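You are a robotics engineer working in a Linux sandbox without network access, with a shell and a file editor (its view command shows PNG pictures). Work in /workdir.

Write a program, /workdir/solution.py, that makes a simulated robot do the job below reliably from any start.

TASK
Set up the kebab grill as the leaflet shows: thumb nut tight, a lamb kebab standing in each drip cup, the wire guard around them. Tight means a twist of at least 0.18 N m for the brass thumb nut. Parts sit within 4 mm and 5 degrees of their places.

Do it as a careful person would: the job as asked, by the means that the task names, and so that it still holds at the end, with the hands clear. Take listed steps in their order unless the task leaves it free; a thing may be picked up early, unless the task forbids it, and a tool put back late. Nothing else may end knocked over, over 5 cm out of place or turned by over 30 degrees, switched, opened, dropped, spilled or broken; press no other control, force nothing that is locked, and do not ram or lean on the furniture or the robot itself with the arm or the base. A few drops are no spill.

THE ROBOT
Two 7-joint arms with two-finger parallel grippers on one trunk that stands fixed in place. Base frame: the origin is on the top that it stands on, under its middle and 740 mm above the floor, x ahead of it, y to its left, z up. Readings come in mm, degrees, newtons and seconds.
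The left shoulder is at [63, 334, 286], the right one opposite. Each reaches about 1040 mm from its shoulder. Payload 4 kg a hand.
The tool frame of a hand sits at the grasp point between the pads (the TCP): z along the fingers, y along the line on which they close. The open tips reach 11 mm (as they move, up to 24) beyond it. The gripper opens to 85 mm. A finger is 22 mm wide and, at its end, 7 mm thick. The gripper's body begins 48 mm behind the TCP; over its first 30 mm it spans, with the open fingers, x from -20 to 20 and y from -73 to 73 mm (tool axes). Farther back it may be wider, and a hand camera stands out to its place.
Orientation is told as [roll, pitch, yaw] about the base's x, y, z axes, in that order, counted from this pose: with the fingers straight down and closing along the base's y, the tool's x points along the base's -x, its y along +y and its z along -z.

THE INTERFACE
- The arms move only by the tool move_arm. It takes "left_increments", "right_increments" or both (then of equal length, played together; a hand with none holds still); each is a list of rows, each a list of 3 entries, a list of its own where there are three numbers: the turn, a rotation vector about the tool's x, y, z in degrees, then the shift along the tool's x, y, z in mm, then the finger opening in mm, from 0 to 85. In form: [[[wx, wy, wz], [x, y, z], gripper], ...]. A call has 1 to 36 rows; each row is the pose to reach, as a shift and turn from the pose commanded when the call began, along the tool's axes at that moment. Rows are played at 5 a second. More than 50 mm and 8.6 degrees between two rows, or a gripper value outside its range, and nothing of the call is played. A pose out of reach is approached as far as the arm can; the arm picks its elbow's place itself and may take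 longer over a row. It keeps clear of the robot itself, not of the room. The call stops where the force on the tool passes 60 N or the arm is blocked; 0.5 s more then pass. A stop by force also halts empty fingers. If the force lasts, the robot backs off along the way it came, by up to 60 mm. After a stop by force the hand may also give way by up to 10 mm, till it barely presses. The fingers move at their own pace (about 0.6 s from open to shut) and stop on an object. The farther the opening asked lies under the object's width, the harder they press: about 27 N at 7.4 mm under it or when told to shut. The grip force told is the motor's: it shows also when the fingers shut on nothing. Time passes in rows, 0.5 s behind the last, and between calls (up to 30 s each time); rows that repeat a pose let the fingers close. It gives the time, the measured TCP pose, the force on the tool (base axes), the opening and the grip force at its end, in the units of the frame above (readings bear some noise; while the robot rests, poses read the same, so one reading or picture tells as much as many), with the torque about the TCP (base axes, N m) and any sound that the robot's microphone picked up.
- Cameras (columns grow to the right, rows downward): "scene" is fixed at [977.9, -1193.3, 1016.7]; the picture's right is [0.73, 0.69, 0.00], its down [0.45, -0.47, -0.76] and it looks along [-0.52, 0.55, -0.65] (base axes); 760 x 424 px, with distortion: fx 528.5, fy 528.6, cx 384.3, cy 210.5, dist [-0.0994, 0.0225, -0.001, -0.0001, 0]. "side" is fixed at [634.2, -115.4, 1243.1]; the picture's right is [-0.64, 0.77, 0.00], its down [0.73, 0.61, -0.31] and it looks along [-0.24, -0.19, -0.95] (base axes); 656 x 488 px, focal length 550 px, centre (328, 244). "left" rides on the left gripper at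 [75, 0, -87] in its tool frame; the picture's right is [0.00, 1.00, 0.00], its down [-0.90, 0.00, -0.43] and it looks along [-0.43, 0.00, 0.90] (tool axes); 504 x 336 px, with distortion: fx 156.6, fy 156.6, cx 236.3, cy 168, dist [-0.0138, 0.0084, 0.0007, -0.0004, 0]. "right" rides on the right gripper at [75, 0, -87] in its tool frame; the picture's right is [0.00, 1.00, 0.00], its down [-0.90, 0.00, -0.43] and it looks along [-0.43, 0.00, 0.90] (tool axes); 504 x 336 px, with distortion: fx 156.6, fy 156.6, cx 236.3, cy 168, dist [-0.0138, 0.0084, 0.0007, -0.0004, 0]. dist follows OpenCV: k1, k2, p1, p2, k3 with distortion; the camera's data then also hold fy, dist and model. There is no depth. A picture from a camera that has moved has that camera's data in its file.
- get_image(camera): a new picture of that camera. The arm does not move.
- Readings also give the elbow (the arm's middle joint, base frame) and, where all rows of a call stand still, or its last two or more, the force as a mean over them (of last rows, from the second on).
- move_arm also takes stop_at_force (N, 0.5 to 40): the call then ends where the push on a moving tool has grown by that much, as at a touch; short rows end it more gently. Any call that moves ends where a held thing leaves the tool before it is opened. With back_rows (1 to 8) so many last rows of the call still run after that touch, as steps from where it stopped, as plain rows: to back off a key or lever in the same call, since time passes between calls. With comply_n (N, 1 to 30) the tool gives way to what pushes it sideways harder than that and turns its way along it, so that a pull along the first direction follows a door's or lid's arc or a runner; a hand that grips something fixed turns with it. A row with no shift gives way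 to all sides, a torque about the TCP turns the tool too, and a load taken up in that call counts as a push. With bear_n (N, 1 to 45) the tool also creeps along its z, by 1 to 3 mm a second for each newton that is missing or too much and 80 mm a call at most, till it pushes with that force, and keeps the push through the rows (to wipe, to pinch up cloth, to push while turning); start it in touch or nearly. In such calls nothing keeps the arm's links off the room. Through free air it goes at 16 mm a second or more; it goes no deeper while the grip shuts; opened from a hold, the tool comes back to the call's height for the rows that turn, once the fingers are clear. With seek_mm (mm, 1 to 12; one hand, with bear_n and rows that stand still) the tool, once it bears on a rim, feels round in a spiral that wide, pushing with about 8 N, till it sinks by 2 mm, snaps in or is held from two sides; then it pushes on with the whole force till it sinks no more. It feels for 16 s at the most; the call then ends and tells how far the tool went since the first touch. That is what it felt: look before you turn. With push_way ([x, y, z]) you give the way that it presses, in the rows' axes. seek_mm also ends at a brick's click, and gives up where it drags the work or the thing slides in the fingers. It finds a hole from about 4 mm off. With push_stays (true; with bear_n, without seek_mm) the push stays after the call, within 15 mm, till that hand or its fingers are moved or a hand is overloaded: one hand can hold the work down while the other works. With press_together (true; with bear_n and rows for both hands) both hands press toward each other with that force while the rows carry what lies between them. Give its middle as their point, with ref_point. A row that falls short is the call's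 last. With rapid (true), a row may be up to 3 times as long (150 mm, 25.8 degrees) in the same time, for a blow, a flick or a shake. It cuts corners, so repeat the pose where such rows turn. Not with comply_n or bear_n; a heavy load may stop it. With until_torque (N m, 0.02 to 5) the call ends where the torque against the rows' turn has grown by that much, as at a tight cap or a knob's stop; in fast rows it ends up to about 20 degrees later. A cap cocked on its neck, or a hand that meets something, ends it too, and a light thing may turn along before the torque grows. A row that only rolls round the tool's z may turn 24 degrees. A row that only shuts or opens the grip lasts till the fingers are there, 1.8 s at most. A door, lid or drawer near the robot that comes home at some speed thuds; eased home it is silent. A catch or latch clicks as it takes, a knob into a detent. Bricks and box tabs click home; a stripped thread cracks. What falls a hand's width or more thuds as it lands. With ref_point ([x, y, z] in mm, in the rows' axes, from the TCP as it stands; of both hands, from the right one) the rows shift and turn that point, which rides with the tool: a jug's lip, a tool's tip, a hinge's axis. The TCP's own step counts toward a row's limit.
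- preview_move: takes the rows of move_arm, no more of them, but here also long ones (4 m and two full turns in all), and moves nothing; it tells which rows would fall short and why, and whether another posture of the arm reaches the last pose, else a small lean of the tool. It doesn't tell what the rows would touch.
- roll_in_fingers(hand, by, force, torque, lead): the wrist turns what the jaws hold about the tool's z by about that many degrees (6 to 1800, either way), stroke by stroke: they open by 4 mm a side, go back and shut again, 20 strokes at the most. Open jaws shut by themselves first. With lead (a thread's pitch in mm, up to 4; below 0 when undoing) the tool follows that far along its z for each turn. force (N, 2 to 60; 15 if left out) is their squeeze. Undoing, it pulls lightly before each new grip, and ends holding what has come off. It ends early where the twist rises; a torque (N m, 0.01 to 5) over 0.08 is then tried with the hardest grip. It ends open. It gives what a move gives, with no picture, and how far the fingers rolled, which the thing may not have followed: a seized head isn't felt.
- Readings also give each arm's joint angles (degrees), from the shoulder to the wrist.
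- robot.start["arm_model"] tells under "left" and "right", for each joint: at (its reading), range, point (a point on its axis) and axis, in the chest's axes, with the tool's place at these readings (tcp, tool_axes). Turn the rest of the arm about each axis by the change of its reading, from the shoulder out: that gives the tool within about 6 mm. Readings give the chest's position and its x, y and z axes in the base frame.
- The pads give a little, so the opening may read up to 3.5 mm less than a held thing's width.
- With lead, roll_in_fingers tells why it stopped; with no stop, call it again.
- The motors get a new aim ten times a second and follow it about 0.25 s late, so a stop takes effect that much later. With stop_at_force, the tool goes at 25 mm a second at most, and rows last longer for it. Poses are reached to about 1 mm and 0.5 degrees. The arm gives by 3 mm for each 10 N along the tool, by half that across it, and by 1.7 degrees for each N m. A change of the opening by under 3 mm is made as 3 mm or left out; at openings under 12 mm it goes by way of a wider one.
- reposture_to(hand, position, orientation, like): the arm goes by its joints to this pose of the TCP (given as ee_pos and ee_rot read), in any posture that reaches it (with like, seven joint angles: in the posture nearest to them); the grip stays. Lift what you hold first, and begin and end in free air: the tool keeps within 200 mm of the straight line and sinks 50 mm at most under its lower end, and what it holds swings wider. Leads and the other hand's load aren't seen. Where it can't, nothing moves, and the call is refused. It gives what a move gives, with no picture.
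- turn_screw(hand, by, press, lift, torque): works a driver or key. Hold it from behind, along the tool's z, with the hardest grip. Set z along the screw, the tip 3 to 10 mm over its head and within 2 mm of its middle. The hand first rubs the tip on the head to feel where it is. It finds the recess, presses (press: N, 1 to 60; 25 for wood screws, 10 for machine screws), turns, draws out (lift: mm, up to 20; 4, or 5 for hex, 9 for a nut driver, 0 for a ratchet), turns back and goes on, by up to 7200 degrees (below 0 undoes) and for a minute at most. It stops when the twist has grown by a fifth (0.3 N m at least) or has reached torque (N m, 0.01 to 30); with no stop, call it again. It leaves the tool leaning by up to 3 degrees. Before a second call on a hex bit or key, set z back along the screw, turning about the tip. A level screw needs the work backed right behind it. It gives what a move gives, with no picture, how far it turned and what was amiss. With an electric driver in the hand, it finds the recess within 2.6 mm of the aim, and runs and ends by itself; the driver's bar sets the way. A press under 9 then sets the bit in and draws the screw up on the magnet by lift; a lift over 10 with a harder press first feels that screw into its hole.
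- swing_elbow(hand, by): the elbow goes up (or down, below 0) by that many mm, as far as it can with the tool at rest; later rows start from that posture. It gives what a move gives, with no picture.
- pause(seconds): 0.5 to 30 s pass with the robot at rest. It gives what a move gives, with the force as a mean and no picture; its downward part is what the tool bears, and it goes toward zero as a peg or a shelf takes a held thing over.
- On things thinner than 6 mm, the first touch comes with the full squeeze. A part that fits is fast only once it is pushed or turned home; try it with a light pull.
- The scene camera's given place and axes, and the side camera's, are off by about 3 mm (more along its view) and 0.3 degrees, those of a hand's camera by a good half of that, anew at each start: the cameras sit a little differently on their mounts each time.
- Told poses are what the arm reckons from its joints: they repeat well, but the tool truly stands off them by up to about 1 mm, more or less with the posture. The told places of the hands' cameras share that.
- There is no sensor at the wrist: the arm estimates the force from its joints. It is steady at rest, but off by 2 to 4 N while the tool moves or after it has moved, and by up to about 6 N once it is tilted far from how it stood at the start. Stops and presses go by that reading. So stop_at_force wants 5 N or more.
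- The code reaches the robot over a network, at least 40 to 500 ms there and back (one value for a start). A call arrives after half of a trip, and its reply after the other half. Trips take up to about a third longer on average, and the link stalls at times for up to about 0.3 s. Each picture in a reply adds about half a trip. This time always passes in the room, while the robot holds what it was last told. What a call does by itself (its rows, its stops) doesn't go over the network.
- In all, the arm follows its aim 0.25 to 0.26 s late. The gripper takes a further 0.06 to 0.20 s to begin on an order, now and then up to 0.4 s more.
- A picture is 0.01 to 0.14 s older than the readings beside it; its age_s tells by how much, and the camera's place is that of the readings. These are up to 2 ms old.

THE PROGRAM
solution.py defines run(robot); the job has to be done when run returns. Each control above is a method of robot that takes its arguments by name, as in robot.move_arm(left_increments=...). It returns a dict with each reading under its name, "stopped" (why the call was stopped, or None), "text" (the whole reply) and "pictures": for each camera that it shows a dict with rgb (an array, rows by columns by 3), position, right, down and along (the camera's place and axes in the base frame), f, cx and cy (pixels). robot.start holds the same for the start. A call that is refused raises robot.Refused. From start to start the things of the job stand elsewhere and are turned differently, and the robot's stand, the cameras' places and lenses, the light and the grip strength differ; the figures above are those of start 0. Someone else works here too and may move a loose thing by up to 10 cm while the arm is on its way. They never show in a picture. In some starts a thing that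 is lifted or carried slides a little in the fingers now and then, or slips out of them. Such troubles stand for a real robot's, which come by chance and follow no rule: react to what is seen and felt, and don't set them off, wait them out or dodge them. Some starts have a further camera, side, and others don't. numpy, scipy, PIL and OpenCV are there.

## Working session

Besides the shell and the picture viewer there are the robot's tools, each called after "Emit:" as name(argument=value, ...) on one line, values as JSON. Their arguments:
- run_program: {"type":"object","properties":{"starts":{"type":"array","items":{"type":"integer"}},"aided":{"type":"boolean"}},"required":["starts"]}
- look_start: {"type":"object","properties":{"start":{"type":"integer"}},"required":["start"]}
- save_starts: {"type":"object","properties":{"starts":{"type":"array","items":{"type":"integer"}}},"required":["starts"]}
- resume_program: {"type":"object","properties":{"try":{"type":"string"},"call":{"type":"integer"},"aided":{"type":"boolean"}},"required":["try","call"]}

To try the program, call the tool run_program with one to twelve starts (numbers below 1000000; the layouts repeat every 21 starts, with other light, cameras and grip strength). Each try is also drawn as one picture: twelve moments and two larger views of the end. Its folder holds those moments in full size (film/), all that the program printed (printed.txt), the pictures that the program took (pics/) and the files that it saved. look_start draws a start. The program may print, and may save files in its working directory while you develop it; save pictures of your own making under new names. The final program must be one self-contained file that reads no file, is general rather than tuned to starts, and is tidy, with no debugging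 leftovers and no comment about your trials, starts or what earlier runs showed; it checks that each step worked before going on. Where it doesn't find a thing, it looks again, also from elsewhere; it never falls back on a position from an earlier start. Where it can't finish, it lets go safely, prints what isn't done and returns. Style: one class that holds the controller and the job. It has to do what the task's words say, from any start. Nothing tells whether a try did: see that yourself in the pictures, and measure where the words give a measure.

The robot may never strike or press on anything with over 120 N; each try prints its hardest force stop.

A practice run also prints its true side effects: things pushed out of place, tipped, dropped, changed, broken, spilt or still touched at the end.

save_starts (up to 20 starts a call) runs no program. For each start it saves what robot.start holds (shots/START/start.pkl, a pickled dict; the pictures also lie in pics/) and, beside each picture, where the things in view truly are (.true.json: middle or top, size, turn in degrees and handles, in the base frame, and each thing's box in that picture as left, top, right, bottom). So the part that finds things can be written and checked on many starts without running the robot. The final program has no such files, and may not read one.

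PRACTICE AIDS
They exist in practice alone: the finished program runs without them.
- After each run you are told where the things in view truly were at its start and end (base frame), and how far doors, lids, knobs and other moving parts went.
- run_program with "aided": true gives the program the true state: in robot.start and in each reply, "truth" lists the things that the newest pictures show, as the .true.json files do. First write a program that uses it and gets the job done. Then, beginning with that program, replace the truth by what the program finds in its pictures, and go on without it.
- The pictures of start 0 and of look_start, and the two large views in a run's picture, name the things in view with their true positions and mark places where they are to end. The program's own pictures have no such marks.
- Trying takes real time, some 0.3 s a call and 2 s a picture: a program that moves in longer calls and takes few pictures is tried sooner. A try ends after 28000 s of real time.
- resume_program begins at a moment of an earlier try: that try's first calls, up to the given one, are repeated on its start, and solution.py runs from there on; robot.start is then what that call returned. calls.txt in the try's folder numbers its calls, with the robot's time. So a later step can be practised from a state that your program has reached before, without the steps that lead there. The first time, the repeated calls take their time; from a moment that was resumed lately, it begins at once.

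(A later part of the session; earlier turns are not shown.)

```bash
cd /workdir; wc -l dev/src/*.py dev/trace.py; cat dev/src/7_job.py
```

```text
   110 dev/src/0_head.py
   362 dev/src/1_motion.py
   254 dev/src/2_plan.py
   115 dev/src/3_vision.py
   112 dev/src/4_find.py
   281 dev/src/5_parts.py
   123 dev/src/5_zfallen.py
   205 dev/src/6_scene.py
   385 dev/src/7_job.py
   107 dev/trace.py
  2054 total

    # ---------------------------------------------------------------- taking a part

    def holds(self, hand, grip):
        if grip.shut is None:
            return self.now[hand + '_grasp_force'] > 3.
        return abs(self.now[hand + '_opening'] - grip.width - .5) < 3.5

    def squeeze(self, hand, part, grip):
        """Shut the fingers on a part. Meat must not be crushed: it is gripped step by step, and a kebab's
        handle only once nothing wider is in the way."""
        steps = np.arange(30., 16., -3.1) if grip.shut is None else [19., grip.shut] if part.kind == 'kebab' else [grip.shut]
        for opening in steps:
            self.fingers(hand, opening)
            if self.now[hand + '_grasp_force'] > 6:
                break
        return self.holds(hand, grip)

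    def check_hold(self, hand):
        if not self.holds(hand, self.load[hand].grip):
            raise RuntimeError(f'the {self.load[hand].kind} slipped out')

    def take(self, plan):
        """Look closely, grip and lift. Returns the plan that was followed, or None if a new one is needed."""
        part, hand, kind = plan.part, plan.hand, plan.part.kind
        planned = part.pose = plan.pick @ np.linalg.inv(plan.grip.local)
        large = kind == 'guard' or kind in ('tube', 'kebab') and part.pose[2, 2] < .7
        views = self.look(self.top(part), 220. if large else 170., (hand,), self.bearing(plan.pick[:3, 0]), 20. * (kind == 'kebab'))
        if views:
            self.examine(part, views)
        if np.abs(self.apply(part.pose - planned, self.part_points(kind))).max() > 4:
            plan = self.plan(part, plan.grips, [plan.goal], (hand,))
            if plan is None:
                return None
            planned = part.pose = plan.pick @ np.linalg.inv(plan.grip.local)
        self.misses.append(plan.pick)
        self.opening[hand] = self.gap[hand] = plan.grip.gap
        if not self.travel(hand, self.shifted(plan.pick, 65 * UP)):
            raise RuntimeError(f'there is no clear way to the {kind}')
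        self.examine(part, views + [self.snap(hand)])
        pick = part.pose @ np.linalg.inv(planned) @ plan.pick
        away = UP - pick[2, 1] * pick[:3, 1]
        near = self.shifted(pick, 28 * away)
        self.move(hand, near, 12., stop_at_force=9)
        self.settle(hand, near)
        self.move(hand, self.shifted(self.aim[hand], -28 * away), 4., stop_at_force=8)
        if np.linalg.norm(self.pose(hand)[:3, 3] - pick[:3, 3]) < 4:
            if self.squeeze(hand, part, plan.grip):
                self.misses.pop()
                self.lift(hand, part, plan.grip)
                return plan
            self.fingers(hand, plan.grip.gap)
        self.move(hand, self.shifted(self.aim[hand], 65 * away), 20.)
        raise RuntimeError(f'the fingers did not get hold of the {kind}')

    def lift(self, hand, part, grip):
        """Note how the part sits between the pads, and raise it."""
        tool, racked = self.pose(hand), part.kind == 'kebab' and self.stands('kebab', part.pose)
        hold = np.linalg.inv(tool) @ part.pose
        if part.kind != 'guard':
            axis = hold[:3, 2] * [1, 0, 1] / np.hypot(hold[0, 2], hold[2, 2])
            hold = self.nudged(hold, grip.pivot, np.r_[0., 0., 0., self.swing(hold[:3, 2], axis)])
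            hold[1, 3] = 0.
        part.hold, part.grip, part.origin, self.load[hand] = hold, grip, self.aim[hand], part
        self.rise(hand, 75. if racked else 45.)
        self.check_hold(hand)
        if racked:
            self.find_tip(hand, part, tool)
        elif part.kind == 'guard':
            self.refit_hold(part, self.snap(hand))

    def find_tip(self, hand, part, tool):
        """A kebab leans in its rack; the hole that it has left tells where its tip is in the grip."""
        view = self.snap(hand)
        offsets = np.stack(np.meshgrid(np.arange(-11., 11.1, .5), np.arange(-11., 11.1, .5), [0.]), -1).reshape(-1, 3)
        spots = part.pose[:3, 3] * [1, 1, 0] + RACK_Z * UP + offsets[np.linalg.norm(offsets, axis=1) < 11]
        around = self.flat(np.arange(0., 360., 45.))
        hole, rim = (self.sample(self.hue(view, 'light'), self.project(view, spots[:, None] + radius * around)) for radius in (.7, 6.))
        depth = np.quantile(rim, .25, axis=1) - hole.mean(axis=1)
        part.hole = spots[depth.argmax()] if depth.max() > .15 else None
        if part.hole is not None:
            top = part.pose[:3, 3] + 180 * UP
            axis = np.linalg.solve(tool[:3, :3], top - part.hole) * [1, 0, 1]
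            part.hold = self.nudged(part.hold, 180., np.r_[0., 0., 0., self.swing(part.hold[:3, 2], axis / np.linalg.norm(axis))])

    # ---------------------------------------------------------------- placing a part

    def plumb(self, tool, hold, foot):
        """The tool pose near `tool` that has the held part upright with its foot at `foot`."""
        axes = (tool @ hold)[:3, :3]
        return self.frame(foot, self.turn(self.swing(axes[:, 2], UP)) @ axes) @ np.linalg.inv(hold)

    def refit_hold(self, part, view):
        """See how the part sits in the fingers now; the picture tells little along its line of sight."""
        if part.kind == 'guard':
            return self.refit_guard(part, view)
        if part.kind == 'kebab':
            return self.refit_kebab(part, view) if part.grip.odd and part.grip.tilt > 10 else None
        pose, side, none = view.tool @ part.hold, view.tool[:3, 1], np.zeros(3)
        ray = pose[:3, 3] + MARKS[part.kind].rims[0][1] * pose[:3, 2] - view.pose[:3, 3]
        across = np.cross(side, ray / np.linalg.norm(ray))
        shifts = [np.r_[2.5 * across, none], np.r_[.5 * side, none]]
        (shifted, score), (turned, better) = (
            self.fit([view], part.kind, self.fit([view], part.kind, pose, freedoms, 1., 8)[0], np.array(freedoms) / 2, 0., 8)
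            for freedoms in (shifts, shifts + [np.r_[none, 5 * side]]))
        part.hold = np.linalg.inv(view.tool) @ (turned if better > score + .1 * (part.kind != 'tube') else shifted)

    def refit_guard(self, part, view):
        """The guard hangs from its rim and may sag or swing any way."""
        spread, best = np.array([3., 1.5, 3., 7., 6., 3.]), np.zeros(6)

        def swung(trials):
            return self.frame(trials[..., :3], self.turn(trials[..., 3:])) @ part.hold

        for soft, share in ((2.5, 1.), (1., .4), (0., .2)):
            best, top = self.climb(lambda trials: self.match(view, 'guard', view.tool @ swung(trials), soft)
                                   - .003 * ((trials / spread) ** 2).sum(axis=1), best, share * spread, 10, 300)
        part.hold = swung(best)
        if top < .2:
            raise RuntimeError('the guard hangs askew')

    def kebab_hulls(self):
        """Points round each piece of a kebab and round its handle, in its own frame."""
        corners, bevels = np.array(list(itertools.product((-1, 1), repeat=3))), np.r_[np.eye(3), (1 - np.eye(3)) / 2 ** .5]
        hulls = [(corners[:, None] * (piece[3:6] - radius + radius * bevels)).reshape(-1, 3)
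                 @ (self.turn([*piece[6:8], 0.]) @ self.spin(piece[8])).T + piece[:3]
                 for piece, radius in zip(PIECES, itertools.cycle((3.5, .6)))]
        around = self.flat(np.arange(0., 360., 30.))
        handle = [radius * around + z * UP for radius, z in ((3.5, 147.6), (5.5, 150.1), (6.2, 154.6), (6.2, 180.))]
        return np.array(hulls + [np.vstack(handle)])

    def painter(self, view, pose, fine, coarse):
        """A measure for a kebab near `pose`: it is drawn, and its colours are weighed with the picture's between two blurs."""
        red, green, blue = np.moveaxis(self.blur(view.rgb, .5), -1, 0)
        tints = np.dstack([(red - green) / (red + green + 30), (green - blue) / (green + blue + 30) / 2])
        tints = (self.blur(tints, fine) - self.blur(tints, coarse)) * self.in_sight(view)[..., None]
        low = np.round(self.project(view, pose[:3, 3] + 100 * pose[:3, 2]) - [30, 90]).astype(int)
        tints = cv2.warpAffine(tints, np.c_[3 * np.eye(2), 1 - 3 * low], (180, 510), flags=cv2.INTER_CUBIC)
        tints, hulls, colours = cv2.split(tints), self.kebab_hulls(), np.zeros((2, 256), np.float32)
        colours[:, 1:len(hulls)] = PIECES[:, 9:].T

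        def measure(poses):
            pixels = self.project(view, self.apply(poses[:, None], hulls))
            scores = []
            for pieces in np.round(8 * (3 * (pixels - low) + 1)).astype(np.int32):
                drawing = np.zeros(tints[0].shape, np.uint8)
                for label, piece in enumerate(pieces, 1):
                    cv2.fillConvexPoly(drawing, cv2.convexHull(piece), label, cv2.LINE_8, 3)
                scores.append(sum(np.vdot(cv2.LUT(drawing, colour), tint) for colour, tint in zip(colours, tints)))
            return np.array(scores) / (6 + 3 * coarse / 1.8) + 6 * self.match(view, 'kebab', poses, fine)

        return measure

    def refit_kebab(self, part, view):
        """A kebab leans in its rack, and it may slide or swing between the pads. Trials hold its shifts along the
        pads, its axis and across the pads, its swings in and out of their plane, and its spin."""
        pose, side = view.tool @ part.hold, view.tool[:3, 1]
        ahead, likely = np.cross(side, pose[:3, 2]), np.array([1.5, 1.5, .8, 4., .6, 1e3])

        def moved(trials):
            changes = np.c_[trials[:, :3] @ [ahead, pose[:3, 2], side], trials[:, 3:5] @ [side, ahead]]
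            return self.nudged(pose, 165., changes) @ self.frame(axes=self.spin(trials[:, 5]))

        def score(*blurs):
            measure = self.painter(view, pose, *blurs)
            return lambda trials: measure(moved(trials)) - .4 * np.log1p((trials / likely) ** 2).sum(axis=1)

        rough, fine = score(1.2, 5.), score(.3, 1.8)
        trials = np.array(list(itertools.product([0.], (-20, -13, -7, 0, 6), [0.], np.arange(-20., 21., 2.5), [0.], (0, 22, 45, 67))))
        best, _ = max((self.climb(rough, trial, [2., 3., .3, 1.5, .2, 15.], 6, 48) for trial in trials[np.argsort(-rough(trials))[:3]]),
                      key=lambda fit: fit[1])
        best, _ = max((self.climb(fine, best + spin * np.eye(6)[5], [1.2, 1.5, .5, .7, .4, 5.], 8, 80) for spin in range(0, 360, 90)),
                      key=lambda fit: fit[1])
        best, part.score = self.climb(fine, best, [.8, .8, .4, .4, .3, 2.], 12, 100)
        part.hold = np.linalg.inv(view.tool) @ moved(best[None])[0]

    def height(self, hand, goal):
        """How far the foot of the held part is over its place."""
        return (self.pose(hand) @ self.load[hand].hold)[2, 3] - goal.pose[2, 3]

    def lower(self, hand, goal, height, step):
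        """Let the held part down to `height` over its place, or till it bears. Returns whether it does."""
        stopped = self.move(hand, self.shifted(self.aim[hand], (height - self.height(hand, goal)) * UP), step, stop_at_force=7)
        self.check_hold(hand)
        return stopped

    def feel_in(self, hand):
        """Feel round for the hole or the rim under the held part."""
        self.play(hand, np.array([self.aim[hand]] * 3), bear_n=8, seek_mm=4, push_way=(-self.aim[hand][2, :3]).tolist())
        self.aim[hand] = self.pose(hand)

    def touch(self, hand, goal, pose):
        """Bring the held part over the tool pose `pose` and let it down. Returns its height then."""
        over = self.shifted(pose, max(self.height(hand, goal), goal.entry + 7) * UP)
        self.move(hand, self.shifted(self.aim[hand], (over[2, 3] - self.aim[hand][2, 3]) * UP), 10.)
        self.move(hand, over, 10.)
        self.settle(hand, over, 1.)
        if self.height(hand, goal) < goal.entry + 9 or not self.lower(hand, goal, goal.entry + 7, 10.):
            self.settle(hand, self.shifted(pose, (goal.entry + 7) * UP))
            self.lower(hand, goal, -8., 2.5 if goal.entry > 50 else 1.4)
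        return self.height(hand, goal)

    def insert(self, hand, part, goal):
        """Aim the held part by a picture and let it down all the way."""
        for _ in range(3):
            view = self.snap(hand)
            self.refit_hold(part, view)
            if part.kind != 'guard' and self.track([view]) > 15:
                raise RuntimeError('the grill was moved')
            pose = self.plumb(self.aim[hand], part.hold, self.goal(part.kind, goal.seat).pose[:3, 3])
            depth = PLACES[part.kind].slack
            if part.kind == 'nut':
                depth = self.touch(hand, goal, self.shifted(pose, 4.5 * pose[:3, 1])) - 1.4
            if depth < self.touch(hand, goal, pose) < goal.entry + 6:
                self.feel_in(hand)
                self.lower(hand, goal, -8., 2.5 if goal.entry > 50 else 1.4)
            height = self.height(hand, goal)
            if height < depth and (part.kind != 'kebab' or height > -6.5):
                return
            self.move(hand, self.shifted(self.aim[hand], (goal.drop - height if part.kind in ('kebab', 'guard') else 18) * UP), 10.)
        raise RuntimeError(f'the {part.kind} does not go into its place')

    def release(self, hand, spread):
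        part = self.load[hand]
        part.pose = self.pose(hand) @ part.hold
        self.fingers(hand, min(part.grip.width + spread, 85.))
        self.load[hand] = None

    def carry(self, hand, pose):
        if not self.travel(hand, pose):
            raise RuntimeError(f'there is no clear way for the {self.load[hand].kind}')
        self.check_hold(hand)

    def put(self, plan):
        """Bring the held part to its place on the grill, let go and see that it's there."""
        part, hand, goal = plan.part, plan.hand, plan.goal
        part.seat = goal.seat
        self.carry(hand, self.plumb(plan.put, part.hold, goal.pose[:3, 3] + goal.drop * UP))
        self.insert(hand, part, goal)
        self.release(hand, goal.spread)
        tight = part.kind == 'nut' and self.tighten(hand, part)
        self.rise(hand, 50.)
        if not (tight if part.kind == 'nut' else self.seated(part)):
            raise RuntimeError(f'the {part.kind} does not sit as it should')
        part.placed = True
        if part.kind == 'cup':
            self.cups[goal.seat] = part

    def set_down(self, hand, pose, spread):
        """Let the held part down with the tool at `pose`, and let go."""
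        self.carry(hand, self.shifted(pose, 45 * UP))
        self.move(hand, self.shifted(pose, 12 * UP), 8., stop_at_force=7)
        self.move(hand, self.shifted(pose, -2 * UP), 2., stop_at_force=7)
        if self.aim[hand][2, 3] > pose[2, 3] + 15:
            self.feel_in(hand)
        self.release(hand, spread)
        self.rise(hand, 50.)

    def seated(self, part):
        """Whether a look from above, or failing that a second one, shows the part in its place."""
        kind = part.kind
        for side in (None, self.bearing(self.middle(part) - self.grill)):
            top = self.goal(kind, part.seat).pose[:3, 3] + SHAPES[kind][-1][2] * UP
            views = self.look(top, 260. if kind in ('ring', 'cup') else 200., slant=20. * (kind == 'kebab' or side is not None), side=side)
            if not views:
                return side is None
            self.track(views)
            place = self.goal(kind, part.seat).pose
            if kind == 'kebab':
                views += self.look(top, 200., (self.busy,), slant=30., side=self.bearing(views[0].pose[:3, 3] - top) + 90)
                handle, score = self.fit_handle(views, place)
                pose = self.nudged(place, 0., np.r_[0., 0., 0., self.swing(UP, (handle[:3, 3] - place[:3, 3]) / 180 + UP)])
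            else:
                pose, score = self.fit(views, kind, place, np.eye(6)[:2] * 1.5, .7, 8, 48)
            if score > (.55 if kind == 'kebab' else .3) and np.linalg.norm(pose[:3, 3] - place[:3, 3]) < 4.5:
                part.pose = pose
                return True
        return False

    def tighten(self, hand, nut):
        """Run the nut down its stud and turn the wrist back. Returns whether it took the twist twice in a row."""
        self.fingers(hand, GRIPS['nut'].gap)
        poses = self.alike('nut', self.frame(nut.pose[:3, 3])) @ self.grip_frame('nut', 0., 1.)
        pose = poses[np.argmax(poses[:, :3, 1] @ self.aim[hand][:3, 1])]
        self.move(hand, pose, 5.)
        self.settle(hand, pose)
        wrist, stops = self.now[hand + '_joint angles'][6], ''
        while not stops.endswith('xx') and len(stops) < 6:
            self.now = self.robot.roll_in_fingers(hand=hand, by=1080, force=15, torque=NUT_TORQUE, lead=1)
            stops += 'x' if any(word in (self.now['stopped'] or '') for word in ('twist', 'too hard')) else '-'
        self.aim[hand] = self.pose(hand)
        self.opening[hand] = self.gap[hand] = GRIPS['nut'].gap
        self.move(hand, self.shifted(self.aim[hand], 25 * UP), 12.)
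        back = np.sign(self.shoulder[hand][1]) * (wrist - self.now[hand + '_joint angles'][6])
        self.play(hand, self.aim[hand] @ self.frame(axes=self.spin(np.linspace(0., back, int(abs(back) / 8) + 2)[1:])))
        nut.pose[2, 3] = NUT_Z
        return stops.endswith('xx')

    # ---------------------------------------------------------------- the job

    def bring(self, kind):
        """Take a part of this kind to its place, or to a stopover. Till that is done, the part is in doubt,
        and then whatever may have leant on it."""
        self.doubt = self.loose(kind)[0]
        plan = self.choose(kind)
        self.doubt, origin = plan.part, self.middle(plan.part)
        plan = self.take(plan)
        if plan and plan.goal.final:
            self.put(plan)
        elif plan:
            self.set_down(plan.hand, plan.put, plan.goal.spread)
        if not plan:
            self.doubt = None
        elif plan.goal.final or plan.part.pose[2, 2] > .99:
            self.doubt = next((part for part in self.beside(origin) if part.fallen and abs(part.pose[2, 2]) < .98), None)

    def unload(self, hand):
        """After a mishap: put what the hand still holds back where it came from, or note where it was lost."""
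        part = self.load[hand]
        if self.holds(hand, part.grip):
            self.balked.append((part.kind, part.seat))
            self.rise(hand, 20.)
            self.set_down(hand, part.origin, part.grip.gap - part.grip.width)
        else:
            self.release(hand, 25.)
            self.rise(hand, 40.)

    def prepare(self):
        """Get the arms ready and learn where everything is, keeping over the tallest part meanwhile."""
        views = [self.view_of(picture, camera) for camera, picture in self.robot.start['pictures'].items()]
        self.unknown = [(0., 0., 3000., -1., 195.)]
        for hand in HANDS:
            self.unwind(hand)
        self.find_grill(views)
        for hand in HANDS[::1 if self.busy == 'left' else -1]:
            self.check_camera(hand)
        self.survey()

    def work(self):
        """Place the parts in the leaflet's order. Whatever goes wrong, find out how things stand and go on.
        The grill is looked over when troubles pile up, and before the guard goes on."""
        least = np.inf
        while left := [kind for kind in PLACES for _ in range(self.wanted(kind))]:
            if len(left) < least:
                least, steps, troubles, review = len(left), 0, [], left == ['guard']
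                tiles = [(x, y, 0.) for x in (30., -240.) for y in (-300., 300., 0., -600., 600.)]
            steps += 1
            if len(troubles) > 8 or steps > 40 or not tiles and not self.loose(left[0]):
                raise RuntimeError(troubles[-1] if troubles and self.loose(left[0]) else f'the {left[0]} is not to be had')
            try:
                if self.load[self.busy]:
                    self.unload(self.busy)
                elif self.doubt:
                    point = self.middle(self.doubt)
                    self.forget(self.doubt)
                    self.doubt = None
                    self.search(point)
                elif review:
                    review = False
                    self.search(self.grill)
                elif self.loose(left[0]):
                    self.bring(left[0])
                else:
                    self.search(self.grill + tiles.pop(0))
            except (RuntimeError, self.robot.Refused) as error:
                troubles.append(error)
                review = len(troubles) % 2 == 0

    def run(self):
        try:
            self.prepare()
            self.work()
        except (RuntimeError, self.robot.Refused) as error:
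            print('Not done:', ', '.join(f'{self.wanted(kind)} {kind}' for kind in PLACES if self.wanted(kind)), f'({error})')
        for hand in HANDS:
            with contextlib.suppress(RuntimeError, self.robot.Refused):
                if self.load[hand]:
                    self.move(hand, self.shifted(self.aim[hand], -300 * UP), 5., stop_at_force=7)
                    self.release(hand, 20.)
                    self.rise(hand, 50.)
                self.rest(hand)


def run(robot):
    KebabGrill(robot).run()
```

```bash
cd /workdir; cat dev/src/0_head.py dev/src/1_motion.py
```

```text
"""Set up the kebab grill as its leaflet shows.

Lengths are in mm and angles in degrees. Poses are 4x4 frames in the robot's base frame. A part's
frame has its origin in the middle of its foot and z along its axis.
"""
import contextlib
import itertools
from types import SimpleNamespace as Item

import cv2
import numpy as np
from scipy import ndimage, optimize
from scipy.spatial.transform import Rotation

HANDS = ('left', 'right')
UP = np.array([0., 0., 1.])

# The robot.
UPPER_ARM, FOREARM, WRIST = 420.8, 314.4, 309.4
PAD_HALF, FINGER_LINK = 11., 57.15
CAMERA = np.array([75., 0., -87.])
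HAND_BOXES = [((62, 98), (-24, 24), (-118, -83)), ((38, 62), (-15, 15), (-120, -105)),
              ((-56, -31), (-22, 22), (-125, -82)), ((55, 85), (-45, 45), (-190, -145))]
HAND_DRUMS = [(38, -100), (38, -120), (46, -142), (46, -175), (46, -210), (46, -250), (50, -300)]
STAND = [(0., 0., 50., -1., 130.), (-60., 0., 40., -1., 130.), (-105., 0., 40., -1., 1500.)]

# The grill.
BASE_RADIUS, PLATE_RADIUS, PLATE_Z, STUD_Z, GUARD_RADIUS = 107., 94., 48., 204., 97.5
SEATS, SEAT_CIRCLE, SEAT_RADIUS, SEAT_Z = 7, 68., 18., 54.
BOARD_HALF, BOARD_Z = np.array([124., 148.]), 10.
RACK_HALF, RACK_Z, HOLE_Z = np.array([110., 46.]), 35., 10.
HOLES = np.array([(30. * index, 26. * (-1) ** index, 0.) for index in range(-3, 4)])
NUT_Z, NUT_TORQUE = 196., .35
CUBES = np.array([46., 75., 104., 133.])
# The cubes and slices of a kebab from the tip up: middle, half sizes, tilts and twist, and how red and how yellow each is.
PIECES = np.array([(-.7, -.7, 48.2, 11., 10.1, 11., 2.1, -2.8, .3, 1., 0.), (-.2, .2, 62.5, 11.9, 11., 2.8, -3.2, -1.5, 38.9, -.7, .5),
                   (.5, .3, 74.6, 10.5, 9.7, 10., -2.7, .3, 72.7, 1., 0.), (-.1, -.2, 88.7, 10.7, 11.6, 2.3, 4.3, -1., 22.4, 0., 0.),
                   (.3, .5, 103.5, 9.5, 10.4, 10.5, -2., 1., 57.9, 1., 0.), (-.1, -.1, 116.9, 11.5, 10.5, 2.4, 5.1, -2.9, 6.7, .1, 1.),
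                   (-.1, .8, 130.7, 10.2, 9.3, 9.7, -2.8, -1.4, 42.2, 1., 0.)])

# Each kind of part as a stack of cylinders (radius, from, to).
SHAPES = {
    'ring': [(26., 0., 10.), (17., 10., 17.)],
    'tube': [(23., 0., 130.)],
    'cap': [(17.5, 0., 6.), (25., 6., 14.)],
    'nut': [(7.5, 0., 5.), (14.7, 5., 16.)],
    'cup': [(15., 0., 8.), (23.3, 8., 20.), (6.5, 20., 34.)],
    'kebab': [(2.25, 0., 36.), (13.5, 36., 141.), (6.3, 141., 180.)],
    'guard': [(100., 0., 148.)],
}
# What shows of each in a picture: rims (radius, height, weight; a weight under 0 marks a lower rim,
# of which the near half shows), a dark hole (height, radius in it, radius on its wall, weight) and
# straight sides (radius, from, to, weight).
MARKS = {
    'ring': Item(rims=[(26.2, 10., .4), (26.2, 0., -.1), (8.8, 17.3, .25), (17., 17.3, .1)], hole=(17., 6., 13., .2),
                 sides=None),
    'tube': Item(rims=[(23., 130., .35), (18.3, 130., .2), (23., 0., -.15)], hole=None, sides=(23., 5., 125., .5)),
    'cap': Item(rims=[(25.2, 13.5, .55), (25.2, 6., -.1), (3., 14., .15)], hole=(14., 1., 7., .25), sides=None),
    'nut': Item(rims=[(14.5, 16., .55), (14.5, 4., -.1), (3., 16., .15)], hole=(16., 1., 7., .25), sides=None),
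    'cup': Item(rims=[(23.7, 20.5, .6), (4., 33.7, .3)], hole=(33.7, 2., 5.7, .15), sides=None),
    'kebab': Item(rims=[(6., 180., .4)], hole=None, sides=(6.2, 146., 177., .6)),
    'guard': Item(rims=[(99., 148., .3), (96., 148., .25), (96., 132., .15), (97.5, 75., .25), (97.5, 12., .25)], hole=None,
                  sides=None),
}
# How each is gripped: height of the pads' lowest corner over the foot, length of the contact above
# it, finger gap before the grip, width in the grip, opening asked (what may break is pressed less),
# and the tool's leans, the preferred one first.
GRIPS = {
    'ring': Item(low=2.5, length=8., gap=68., width=50., shut=43., tilts=(40, 44, -54, -58)),
    'tube': Item(low=98., length=30., gap=68., width=46., shut=38., tilts=(0, 15, -15, 30, -30)),
    'cap': Item(low=3.5, length=14., gap=68., width=50., shut=0., tilts=(0, 15, -15, 30, -30)),
    'nut': Item(low=4.5, length=12., gap=50., width=29., shut=0., tilts=(0, 15, -15, 30, -30)),
    'cup': Item(low=22., length=12., gap=32., width=13., shut=0., tilts=(22, 15, 30, 38, 46, 54, -30, -38)),
    'kebab': Item(low=148., length=32., gap=34., width=12.5, shut=7., tilts=(15, 0, 25)),
    'guard': Item(low=133., length=15., gap=30., width=4.5, shut=0., tilts=(0,)),
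}
# Where the pads may hold a part that lies awkwardly (from, to, width), and the tilts at which it may
# be set down on the way, the better ones first: let go at one of the first group, it falls upright.
ZONES = {'ring': [(0., 10., 50.)], 'tube': [(70., 125., 46.)], 'cap': [(6., 14., 50.)], 'nut': [(5., 16., 29.)],
         'cup': [(21., 34., 13.), (8., 20., 46.), (0., 8., 30.)], 'guard': [],
         'kebab': [(148., 180., 12.5), *((cube - 9, cube + 9, 27.) for cube in CUBES)]}
RESTS = {'ring': [(0, 25, 45, 60), (66,), (85,), (180,)], 'cap': [(0, 25, 45, 60, 70), (78,), (180,)],
         'nut': [(0, 25, 45, 58), (66, 90), (180,)], 'cup': [(0, 20, 35), (60, 80), (138,)],
         'tube': [(0,), (90,)], 'kebab': [(90,)], 'guard': [(0,)]}
# Where each goes: the height of its foot, and how far over that it is aimed, first can catch, and
# may seem to stand when it is home.
PLACES = {
    'ring': Item(z=48., drop=175., entry=130., slack=3.),
    'tube': Item(z=58., drop=168., entry=7., slack=4.),
    'cap': Item(z=182., drop=45., entry=22., slack=3.),
    'nut': Item(z=201., drop=30., entry=3., slack=3.),
    'cup': Item(z=48., drop=40., entry=6., slack=3.),
    'kebab': Item(z=58., drop=45., entry=24., slack=6.),
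    'guard': Item(z=40., drop=222., entry=8., slack=7.5),
}


class KebabGrill:
    """The controller of the two arms and the job that they do."""

    def __init__(self, robot):
        self.robot, self.now = robot, robot.start
        self.shoulder = {hand: self.now['chest position'] + np.array([60., side, 0.])
                         for hand, side in zip(HANDS, (330., -330.))}
        self.aim = {hand: self.pose(hand) for hand in HANDS}
        self.gap, self.opening = dict.fromkeys(HANDS, 85.), dict.fromkeys(HANDS, 85.)
        self.load, self.mount, self.busy, self.doubt = dict.fromkeys(HANDS), {}, None, None
        self.grill, self.front, self.area, self.board, self.rack = None, 0., None, None, None
        self.parts, self.cups, self.unknown, self.misses, self.tried, self.balked = [], {}, [], [], [], []

    # ---------------------------------------------------------------- frames

    @staticmethod
    def frame(position=(0., 0., 0.), axes=np.eye(3)):
        position, axes = np.asarray(position, float), np.asarray(axes, float)
        out = np.zeros(np.broadcast_shapes(position.shape[:-1], axes.shape[:-2]) + (4, 4))
        out[..., :3, :3], out[..., :3, 3], out[..., 3, 3] = axes, position, 1.
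        return out

    @staticmethod
    def shifted(pose, by):
        by = np.asarray(by, float)
        out = pose + np.zeros(by.shape[:-1] + (4, 4))
        out[..., :3, 3] += by
        return out

    @staticmethod
    def turn(vector):
        vector = np.asarray(vector, float)
        matrices = Rotation.from_rotvec(vector.reshape(-1, 3), degrees=True).as_matrix()
        return matrices.reshape(vector.shape[:-1] + (3, 3))

    @classmethod
    def spin(cls, angle):
        return cls.turn(np.multiply.outer(angle, UP))

    @staticmethod
    def swing(start, end):
        """The shortest turn from one direction to another, as a rotation vector."""
        normal = np.cross(start, end)
        size = np.linalg.norm(normal, axis=-1, keepdims=True)
        angle = np.degrees(np.arctan2(size, np.sum(start * end, -1, keepdims=True)))
        return np.where(size > 1e-9, normal / np.maximum(size, 1e-9), [1., 0., 0.]) * angle

    @staticmethod
    def flat(angle):
        angle = np.radians(angle)
        return np.stack([np.cos(angle), np.sin(angle), np.zeros_like(angle)], -1)

    @staticmethod
    def bearing(vector):
        return np.degrees(np.arctan2(vector[..., 1], vector[..., 0]))

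    @staticmethod
    def wrap(angle, period=360.):
        return (angle + period / 2) % period - period / 2

    @staticmethod
    def apply(pose, points):
        return points @ np.swapaxes(pose[..., :3, :3], -1, -2) + pose[..., None, :3, 3]

    @classmethod
    def facing(cls, heading, tilt=0.):
        """Tool axes with the camera toward `heading`; the wrist leans that way by `tilt`."""
        lean = cls.turn(np.multiply.outer(tilt, [0., -1., 0.]))
        return cls.spin(heading) @ np.diag([1., -1., -1.]) @ lean

    @classmethod
    def line(cls, start, end, step=45., turn=8.):
        """Poses on the straight way to `end`, without `start`."""
        shift = end[:3, 3] - start[:3, 3]
        vector = Rotation.from_matrix(start[:3, :3].T @ end[:3, :3]).as_rotvec(degrees=True)
        count = int(np.ceil(max(np.linalg.norm(shift) / step, np.linalg.norm(vector) / turn, 1.)))
        share = np.arange(1, count + 1)[:, None] / count
        return cls.frame(start[:3, 3] + share * shift, start[:3, :3] @ cls.turn(share * vector))

    # ---------------------------------------------------------------- the arms

    def pose(self, hand):
        axes = Rotation.from_euler('xyz', self.now[hand + '_ee_rot'], degrees=True).as_matrix()
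        return self.frame(self.now[hand + '_ee_pos'], axes @ np.diag([-1., 1., -1.]))

    def posture(self, hand, poses):
        """The elbow-up posture of tool poses, with `slack`, its least distance to a joint limit."""
        x, z = poses[..., :3, 0], poses[..., :3, 2]
        wrist = poses[..., :3, 3] - WRIST * z - self.shoulder[hand]
        span, radius = np.linalg.norm(wrist, axis=-1), np.hypot(wrist[..., 0], wrist[..., 1])
        azimuth = self.bearing(wrist)
        out = self.flat(azimuth)
        cosine = (span ** 2 + UPPER_ARM ** 2 - FOREARM ** 2) / (2 * span * UPPER_ARM)
        rise = np.arctan2(wrist[..., 2], radius) + np.arccos(np.clip(cosine, -1, 1))
        elbow = UPPER_ARM * (np.cos(rise)[..., None] * out + np.sin(rise)[..., None] * UP)
        fore = (wrist - elbow) / np.linalg.norm(wrist - elbow, axis=-1, keepdims=True)
        normal, side = np.cross(fore, z), np.cross(UP, out)
        across = np.cross(z, normal)

        def angle(start, end, about):
            return np.degrees(np.arctan2(np.sum(np.cross(start, end) * about, -1), np.sum(start * end, -1)))

        bend = np.degrees(np.arccos(np.clip(np.sum(fore * z, -1), -1, 1)))
        twist, roll = angle(side, normal, fore), angle(across, x, z)
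        slack = np.min([(span - 250) / 3, (724 - span) / 2, (radius - 110) / 3, bend - 14, 113 - bend,
                        115 - abs(twist), (150 - abs(roll)) / 2, (135 - abs(azimuth)) / 2], axis=0)
        mirror = np.sign(self.shoulder[hand][1])
        fold = np.degrees(rise - np.arctan2(fore[..., 2], np.sum(fore * out, -1)))
        joints = [-mirror * azimuth, 90 - np.degrees(rise), 0., fold, mirror * twist, bend, mirror * roll]
        return Item(slack=slack, roll=roll, joints=joints,
                    elbow=elbow + self.shoulder[hand], wrist=wrist + self.shoulder[hand])

    @staticmethod
    def tip_reach(opening):
        """How far the finger tips stand beyond the TCP."""
        return np.sqrt(FINGER_LINK ** 2 - (opening / 2 - 6.) ** 2) - 33.2

    @classmethod
    def finger_boxes(cls, opening):
        """The fingers and their knuckles as boxes (x, y and z ranges) in the tool frame."""
        tip, half, wide = cls.tip_reach(opening), opening / 2, 61 + 12 * np.sqrt(opening / 85)
        finger = np.array([[(-11, 11), (half, half + 6.5), (tip - 7, tip)],
                           [(-11, 11), (half, half + 13.5), (tip - 42, tip - 7)],
                           [(-14, 14), (half + 3, half + 31), (tip - 62, tip - 46)]])
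        return [*finger, *(finger * [[1], [-1], [1]]), np.array([(-20, 20), (-wide, wide), (-90, -48)])]

    @staticmethod
    def box_points(box, step):
        grid = np.stack(np.meshgrid(*[np.linspace(a, b, int(np.ceil(abs(b - a) / step)) + 1) for a, b in box],
                                    indexing='ij'), -1)
        inner = np.zeros(grid.shape[:3], bool)
        inner[1:-1, 1:-1, 1:-1] = True
        return grid[~inner]

    @classmethod
    def hand_points(cls, *openings):
        """Points on the outside of the gripper, its camera and the wrist, in the tool frame."""
        boxes = [box for opening in openings for box in cls.finger_boxes(opening)[:-1]]
        boxes += [cls.finger_boxes(max(openings))[-1], *HAND_BOXES]
        drums = [radius * cls.flat(np.arange(0, 360, 22.5)) + z * UP for radius, z in HAND_DRUMS]
        return np.vstack([cls.box_points(box, 15.) for box in boxes] + drums)

    @classmethod
    def part_points(cls, kind):
        """Points on the outside of a part, in its own frame."""
        rings = []
        for radius, low, high in SHAPES[kind]:
            around = radius * cls.flat(np.linspace(0, 360, int(max(4, radius / 3)) + 2, endpoint=False))
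            rings += [around + z * UP for z in np.linspace(low, high, int((high - low) / 40) + 2)]
        return np.vstack(rings)

    def body_points(self, hand):
        """The hand as it is now, with what it holds."""
        points, load = self.hand_points(self.gap[hand]), self.load[hand]
        if load is None:
            return points
        return np.vstack([points, self.apply(load.hold, self.part_points(load.kind))])

    @staticmethod
    def distance(points, posts):
        """For each group of points, the least distance to upright cylinders (x, y, radius, from, to)."""
        low, high = points.min(axis=(0, 1)), points.max(axis=(0, 1))
        least = np.full(len(points), 60., np.float32)
        x, y, z = np.moveaxis(points.astype(np.float32), -1, 0).copy()
        for px, py, radius, bottom, top in np.asarray(posts, np.float32):
            reach = radius + 60
            if low[0] - reach < px < high[0] + reach and low[1] - reach < py < high[1] + reach and low[2] < top + 60:
                side = np.sqrt((x - px) ** 2 + (y - py) ** 2) - radius
                least = np.minimum(least, np.maximum(side, np.maximum(z - top, bottom - z)).min(axis=1))
        return least

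    def fence(self, points):
        """How far points keep inside the work area; the room behind and beside it is unknown."""
        back, right, left = self.area
        x, y, z = np.moveaxis(points, -1, 0)
        over = np.minimum(60 + .45 * z, 180)
        low = np.minimum(x - back, np.minimum(y - right, left - y)) + over
        high = np.minimum(x - min(back - 180, -150), np.minimum(y - min(right - 180, -450), max(left + 180, 450) - y))
        return np.maximum(low, np.minimum(high, z - 320)).min(axis=-1)

    def clearance(self, hand, poses, points, posts):
        """How far the given tool points and the forearm stay from the posts and the fence, for each pose."""
        arm, (back, right, left) = self.posture(hand, poses), self.area
        fore = arm.wrist[:, None] + np.linspace(0, 1, 5)[:, None] * (arm.elbow - arm.wrist)[:, None]
        thick = np.array(posts) + [0, 0, 48, -48, 48]
        own = np.hypot(*(thick[:, :2] - self.shoulder[hand][:2]).T) < 1
        points, (x, y, _) = self.apply(poses, points), arm.elbow.T
        return np.min([self.distance(points, posts), self.distance(fore, thick[~own]), self.fence(points), self.fence(fore) - 45,
                       x - max(back - 240, -130), y - min(right - 80, -385), max(left + 80, 385) - y], axis=0)

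    def rest_pose(self, hand):
        """Where a hand waits: high, and well to its own side of the grill."""
        side = np.sign(self.shoulder[hand][1])
        aside = (self.grill[1] - self.shoulder[hand][1]) * side + 500 if self.grill is not None else 0.
        azimuth = side * np.clip(np.degrees(np.arcsin(np.clip(aside / 400, -1, 1))), -20, 70)
        return self.frame(self.shoulder[hand] * [1, 1, 0] + 400 * self.flat(azimuth) + 410 * UP, self.facing(azimuth))

    def fixed_posts(self):
        return [(*self.shoulder[hand][:2], 62., -1., 350.) for hand in HANDS] + STAND

    def robot_posts(self, hand, moving=False):
        """The robot's stand and the other arm as posts; the other arm at rest, unless `hand` is moving now."""
        other = HANDS[hand == 'left']
        pose = self.aim[other] if moving else self.rest_pose(other)
        arm = self.posture(other, pose)
        joints = [self.shoulder[other], arm.elbow, arm.wrist, pose[:3, 3] - 60 * pose[:3, 2]]
        posts = self.fixed_posts()
        for start, end, radius in zip(joints, joints[1:], (70., 70., 100.)):
            posts += [(x, y, radius, z - 70, z + 70) for x, y, z in np.linspace(start, end, 5)]
        return posts

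    def polar(self, hand, pose):
        """A tool pose as azimuth, radius and height about the arm's column, two leans and a spin."""
        offset = pose[:3, 3] - self.shoulder[hand]
        azimuth = self.bearing(offset)
        axes = self.spin(-azimuth) @ pose[:3, :3]
        lean = self.swing(-UP, axes[:, 2])
        roll = self.posture(hand, pose).roll
        spin = self.wrap(self.bearing(self.turn(-lean) @ axes[:, 0]) + roll) - roll
        return np.array([azimuth, np.hypot(*offset[:2]), pose[2, 3], lean[0], lean[1], spin])

    def sweep(self, hand, knots):
        """Tool poses, one a row, through knots given as by `polar`."""
        pieces = []
        for start, end in zip(knots, knots[1:]):
            change = end - start
            length = np.linalg.norm([np.radians(change[0]) * max(start[1], end[1]), change[1], change[2]])
            angle = abs(change[0] + change[5]) + np.hypot(*change[3:5]) + abs(change[0]) * np.sin(
                np.radians(max(np.hypot(*start[3:5]), np.hypot(*end[3:5]))))
            count = int(np.ceil(max(length / 44, angle / 8.2) - 1e-3))
            pieces.append(start + np.arange(1, count + 1)[:, None] / max(count, 1) * change)
        way = np.vstack(pieces + [knots[-1]])
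        position = self.shoulder[hand] * [1, 1, 0] + way[:, 1:2] * self.flat(way[:, 0]) + way[:, 2:3] * UP
        lean = self.turn(np.c_[way[:, 3:5], np.zeros(len(way))])
        return self.frame(position, self.spin(way[:, 0]) @ lean @ self.facing(way[:, 5]))

    def route(self, hand, goal):
        """The shortest of a family of ways to `goal` that keeps within reach and clear of everything.
        A load is kept back from the table's front edge if that can be done."""
        start, load = self.aim[hand], self.load[hand]
        first, last = self.polar(hand, start), self.polar(hand, goal)
        points, posts = self.body_points(hand), self.posts(hand, moving=True)
        ends = np.array([start, goal])
        slack = min(0., self.posture(hand, ends).slack.min() - 3)
        room = np.minimum(self.clearance(hand, ends, points, posts) - 2, 22.)

        def raised(knot, height, radius=None):
            knot = knot.copy()
            knot[2] = max(knot[2], height)
            if radius:
                knot[1], knot[3:5] = radius, 0.
            return knot

        def heights(poses):
            body = self.apply(poses, points)
            return (body[..., 2] - self.floor(body, 12.)).min(axis=1)

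        ways = []
        for height in (0., 100., 160., 240., 290., 350., 420., 480.):
            for rise in (1., .5, 0.):
                for sink in (1., .5, 0.):
                    up = raised(first, first[2] + rise * (height - first[2]))
                    down = raised(last, last[2] + sink * (height - last[2]))
                    middles = [[], [raised((first + last) / 2, height)]]
                    for radius in (380., 500.):
                        middles += [[raised((first + last) / 2, height, radius)],
                                    [raised(first, height, radius), raised(last, height, radius)]]
                    ways += [np.array([first, up, *middle, down, last]) for middle in middles]
        weights, lowest = np.array([7., 1., 1., 5., 5., 3.]), min(heights(ends).min(), 30.) - 1
        ways = sorted({tuple(np.round(way, 1).ravel()): way for way in ways}.values(),
                      key=lambda way: np.linalg.norm(np.diff(way, axis=0) * weights, axis=1).sum())
        for margin in (0., 80., np.inf) if load else (np.inf,):
            for knots in ways:
                poses = self.sweep(hand, knots)
                if load:
                    ahead = (np.r_[ends, poses] @ load.hold @ [0., 0., SHAPES[load.kind][-1][2] / 2, 1.])[:, :1]
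                    poses = self.shifted(poses, np.minimum(max(*ahead[:2, 0], self.grill[0] + 40) + margin - ahead[2:], 0) * [1, 0, 0])
                if self.posture(hand, poses).slack.min() < slack:
                    continue
                away = np.linalg.norm(poses[:, None, :3, 3] - ends[:, :3, 3], axis=-1)
                needed = np.minimum((room + np.maximum(away - 150, 0) / 5).min(axis=1), 22.)
                if heights(poses).min() >= lowest and np.all(self.clearance(hand, poses, points, posts) >= needed):
                    return np.vstack([self.line(before, after, 49., 8.5) for before, after in zip([start, *poses], poses)])
        return None

    def play(self, hand, poses, **options):
        """Send tool poses as rows. Returns whether the arm was stopped or fell short."""
        for first in range(0, len(poses), 20):
            rows = poses[first:first + 20]
            steps = np.linalg.inv(self.aim[hand]) @ rows
            turns = Rotation.from_matrix(steps[:, :3, :3]).as_rotvec(degrees=True)
            increments = [[turn.tolist(), step[:3, 3].tolist(), float(self.opening[hand])]
                          for turn, step in zip(turns, steps)]
            self.now = self.robot.move_arm(**{hand + '_increments': increments}, **options)
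            reached = self.pose(hand)
            error = np.linalg.inv(rows[-1]) @ reached
            short = np.linalg.norm(error[:3, 3]) > 8 or Rotation.from_matrix(error[:3, :3]).magnitude() > .07
            if self.now['stopped'] or short:
                self.aim[hand] = reached
                return True
            self.aim[hand] = rows[-1]
        return False

    def move(self, hand, goal, step=45., **options):
        return self.play(hand, self.line(self.aim[hand], goal, step), **options)

    def fingers(self, hand, opening):
        """Open or shut the fingers and return the gap between them."""
        self.opening[hand] = opening
        self.play(hand, np.array([self.aim[hand]] * 3))
        self.gap[hand] = float(np.clip(self.now[hand + '_opening'], 0, 85))
        return self.now[hand + '_opening']

    def settle(self, hand, goal, within=.35, tries=3):
        """Trim the tool's measured pose, or that of its load's foot, toward `goal`."""
        hold = self.load[hand].hold if self.load[hand] else np.eye(4)
        for _ in range(tries):
            error = ((goal - self.pose(hand)) @ hold)[:3, 3]
            if np.hypot(*error[:2]) < within:
                return
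            self.move(hand, self.shifted(self.aim[hand], error))

    def raise_elbow(self, hand):
        """The elbow wanders as the arm moves; bring it back on top."""
        top = self.posture(hand, self.aim[hand]).elbow
        if np.linalg.norm(top - self.now[hand + '_elbow']) > 80:
            self.now = self.robot.swing_elbow(hand=hand, by=float(top[2] - self.now[hand + '_elbow'][2] + 20))

    def unwind(self, hand):
        """Rise, and get into the elbow-up posture that the planning counts on."""
        height = 470. if self.load[hand] else 390.
        self.move(hand, self.shifted(self.aim[hand], max(height - self.aim[hand][2, 3], 0.) * UP))
        if np.abs(np.subtract(self.now[hand + '_joint angles'], self.posture(hand, self.aim[hand]).joints)).max() > 75:
            azimuth, radius = self.polar(hand, self.aim[hand])[:2]
            position = self.shoulder[hand] * [1, 1, 0] + np.clip(radius, 350, 450) * self.flat(azimuth) + (height + 20) * UP
            goal = self.frame(position, self.facing(azimuth))
            self.now = self.robot.reposture_to(
                hand=hand, position=position.tolist(), orientation=[0., 0., float(self.wrap(azimuth + 180))],
                like=[float(angle) for angle in self.posture(hand, goal).joints])
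            self.aim[hand] = self.pose(hand)

    def rest(self, hand):
        goal = self.rest_pose(hand)
        return np.linalg.norm(self.aim[hand][:3, 3] - goal[:3, 3]) < 30 or self.follow(hand, goal)

    def travel(self, hand, goal):
        """Bring the other hand to rest and this one to `goal`. False if there is no clear way."""
        other = HANDS[hand == 'left']
        if not self.rest(other):
            self.rest(hand)
            self.rest(other)
        self.busy = hand
        return self.follow(hand, goal)

    def follow(self, hand, goal):
        for _ in range(2):
            poses = self.route(hand, goal)
            if poses is None:
                return False
            for piece in np.array_split(poses, -(-len(poses) // 16)):
                if self.play(hand, piece):
                    break
                self.raise_elbow(hand)
            else:
                return True
            if self.now['stopped']:
                raise RuntimeError(f"the {hand} hand was stopped on its way ({self.now['stopped']})")
            self.unwind(hand)
        return False

    def rise(self, hand, least):
        """Go straight up by `least`, and on till the hand and its load are clear of what stands about."""
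        poses = self.shifted(self.aim[hand], np.arange(least, 260., 10.)[:, None] * UP)
        room = self.clearance(hand, poses, self.body_points(hand), self.posts(hand, moving=True))
        return self.move(hand, poses[np.argmax(room > min(room.max() - 1, 8.))], 18.)
```

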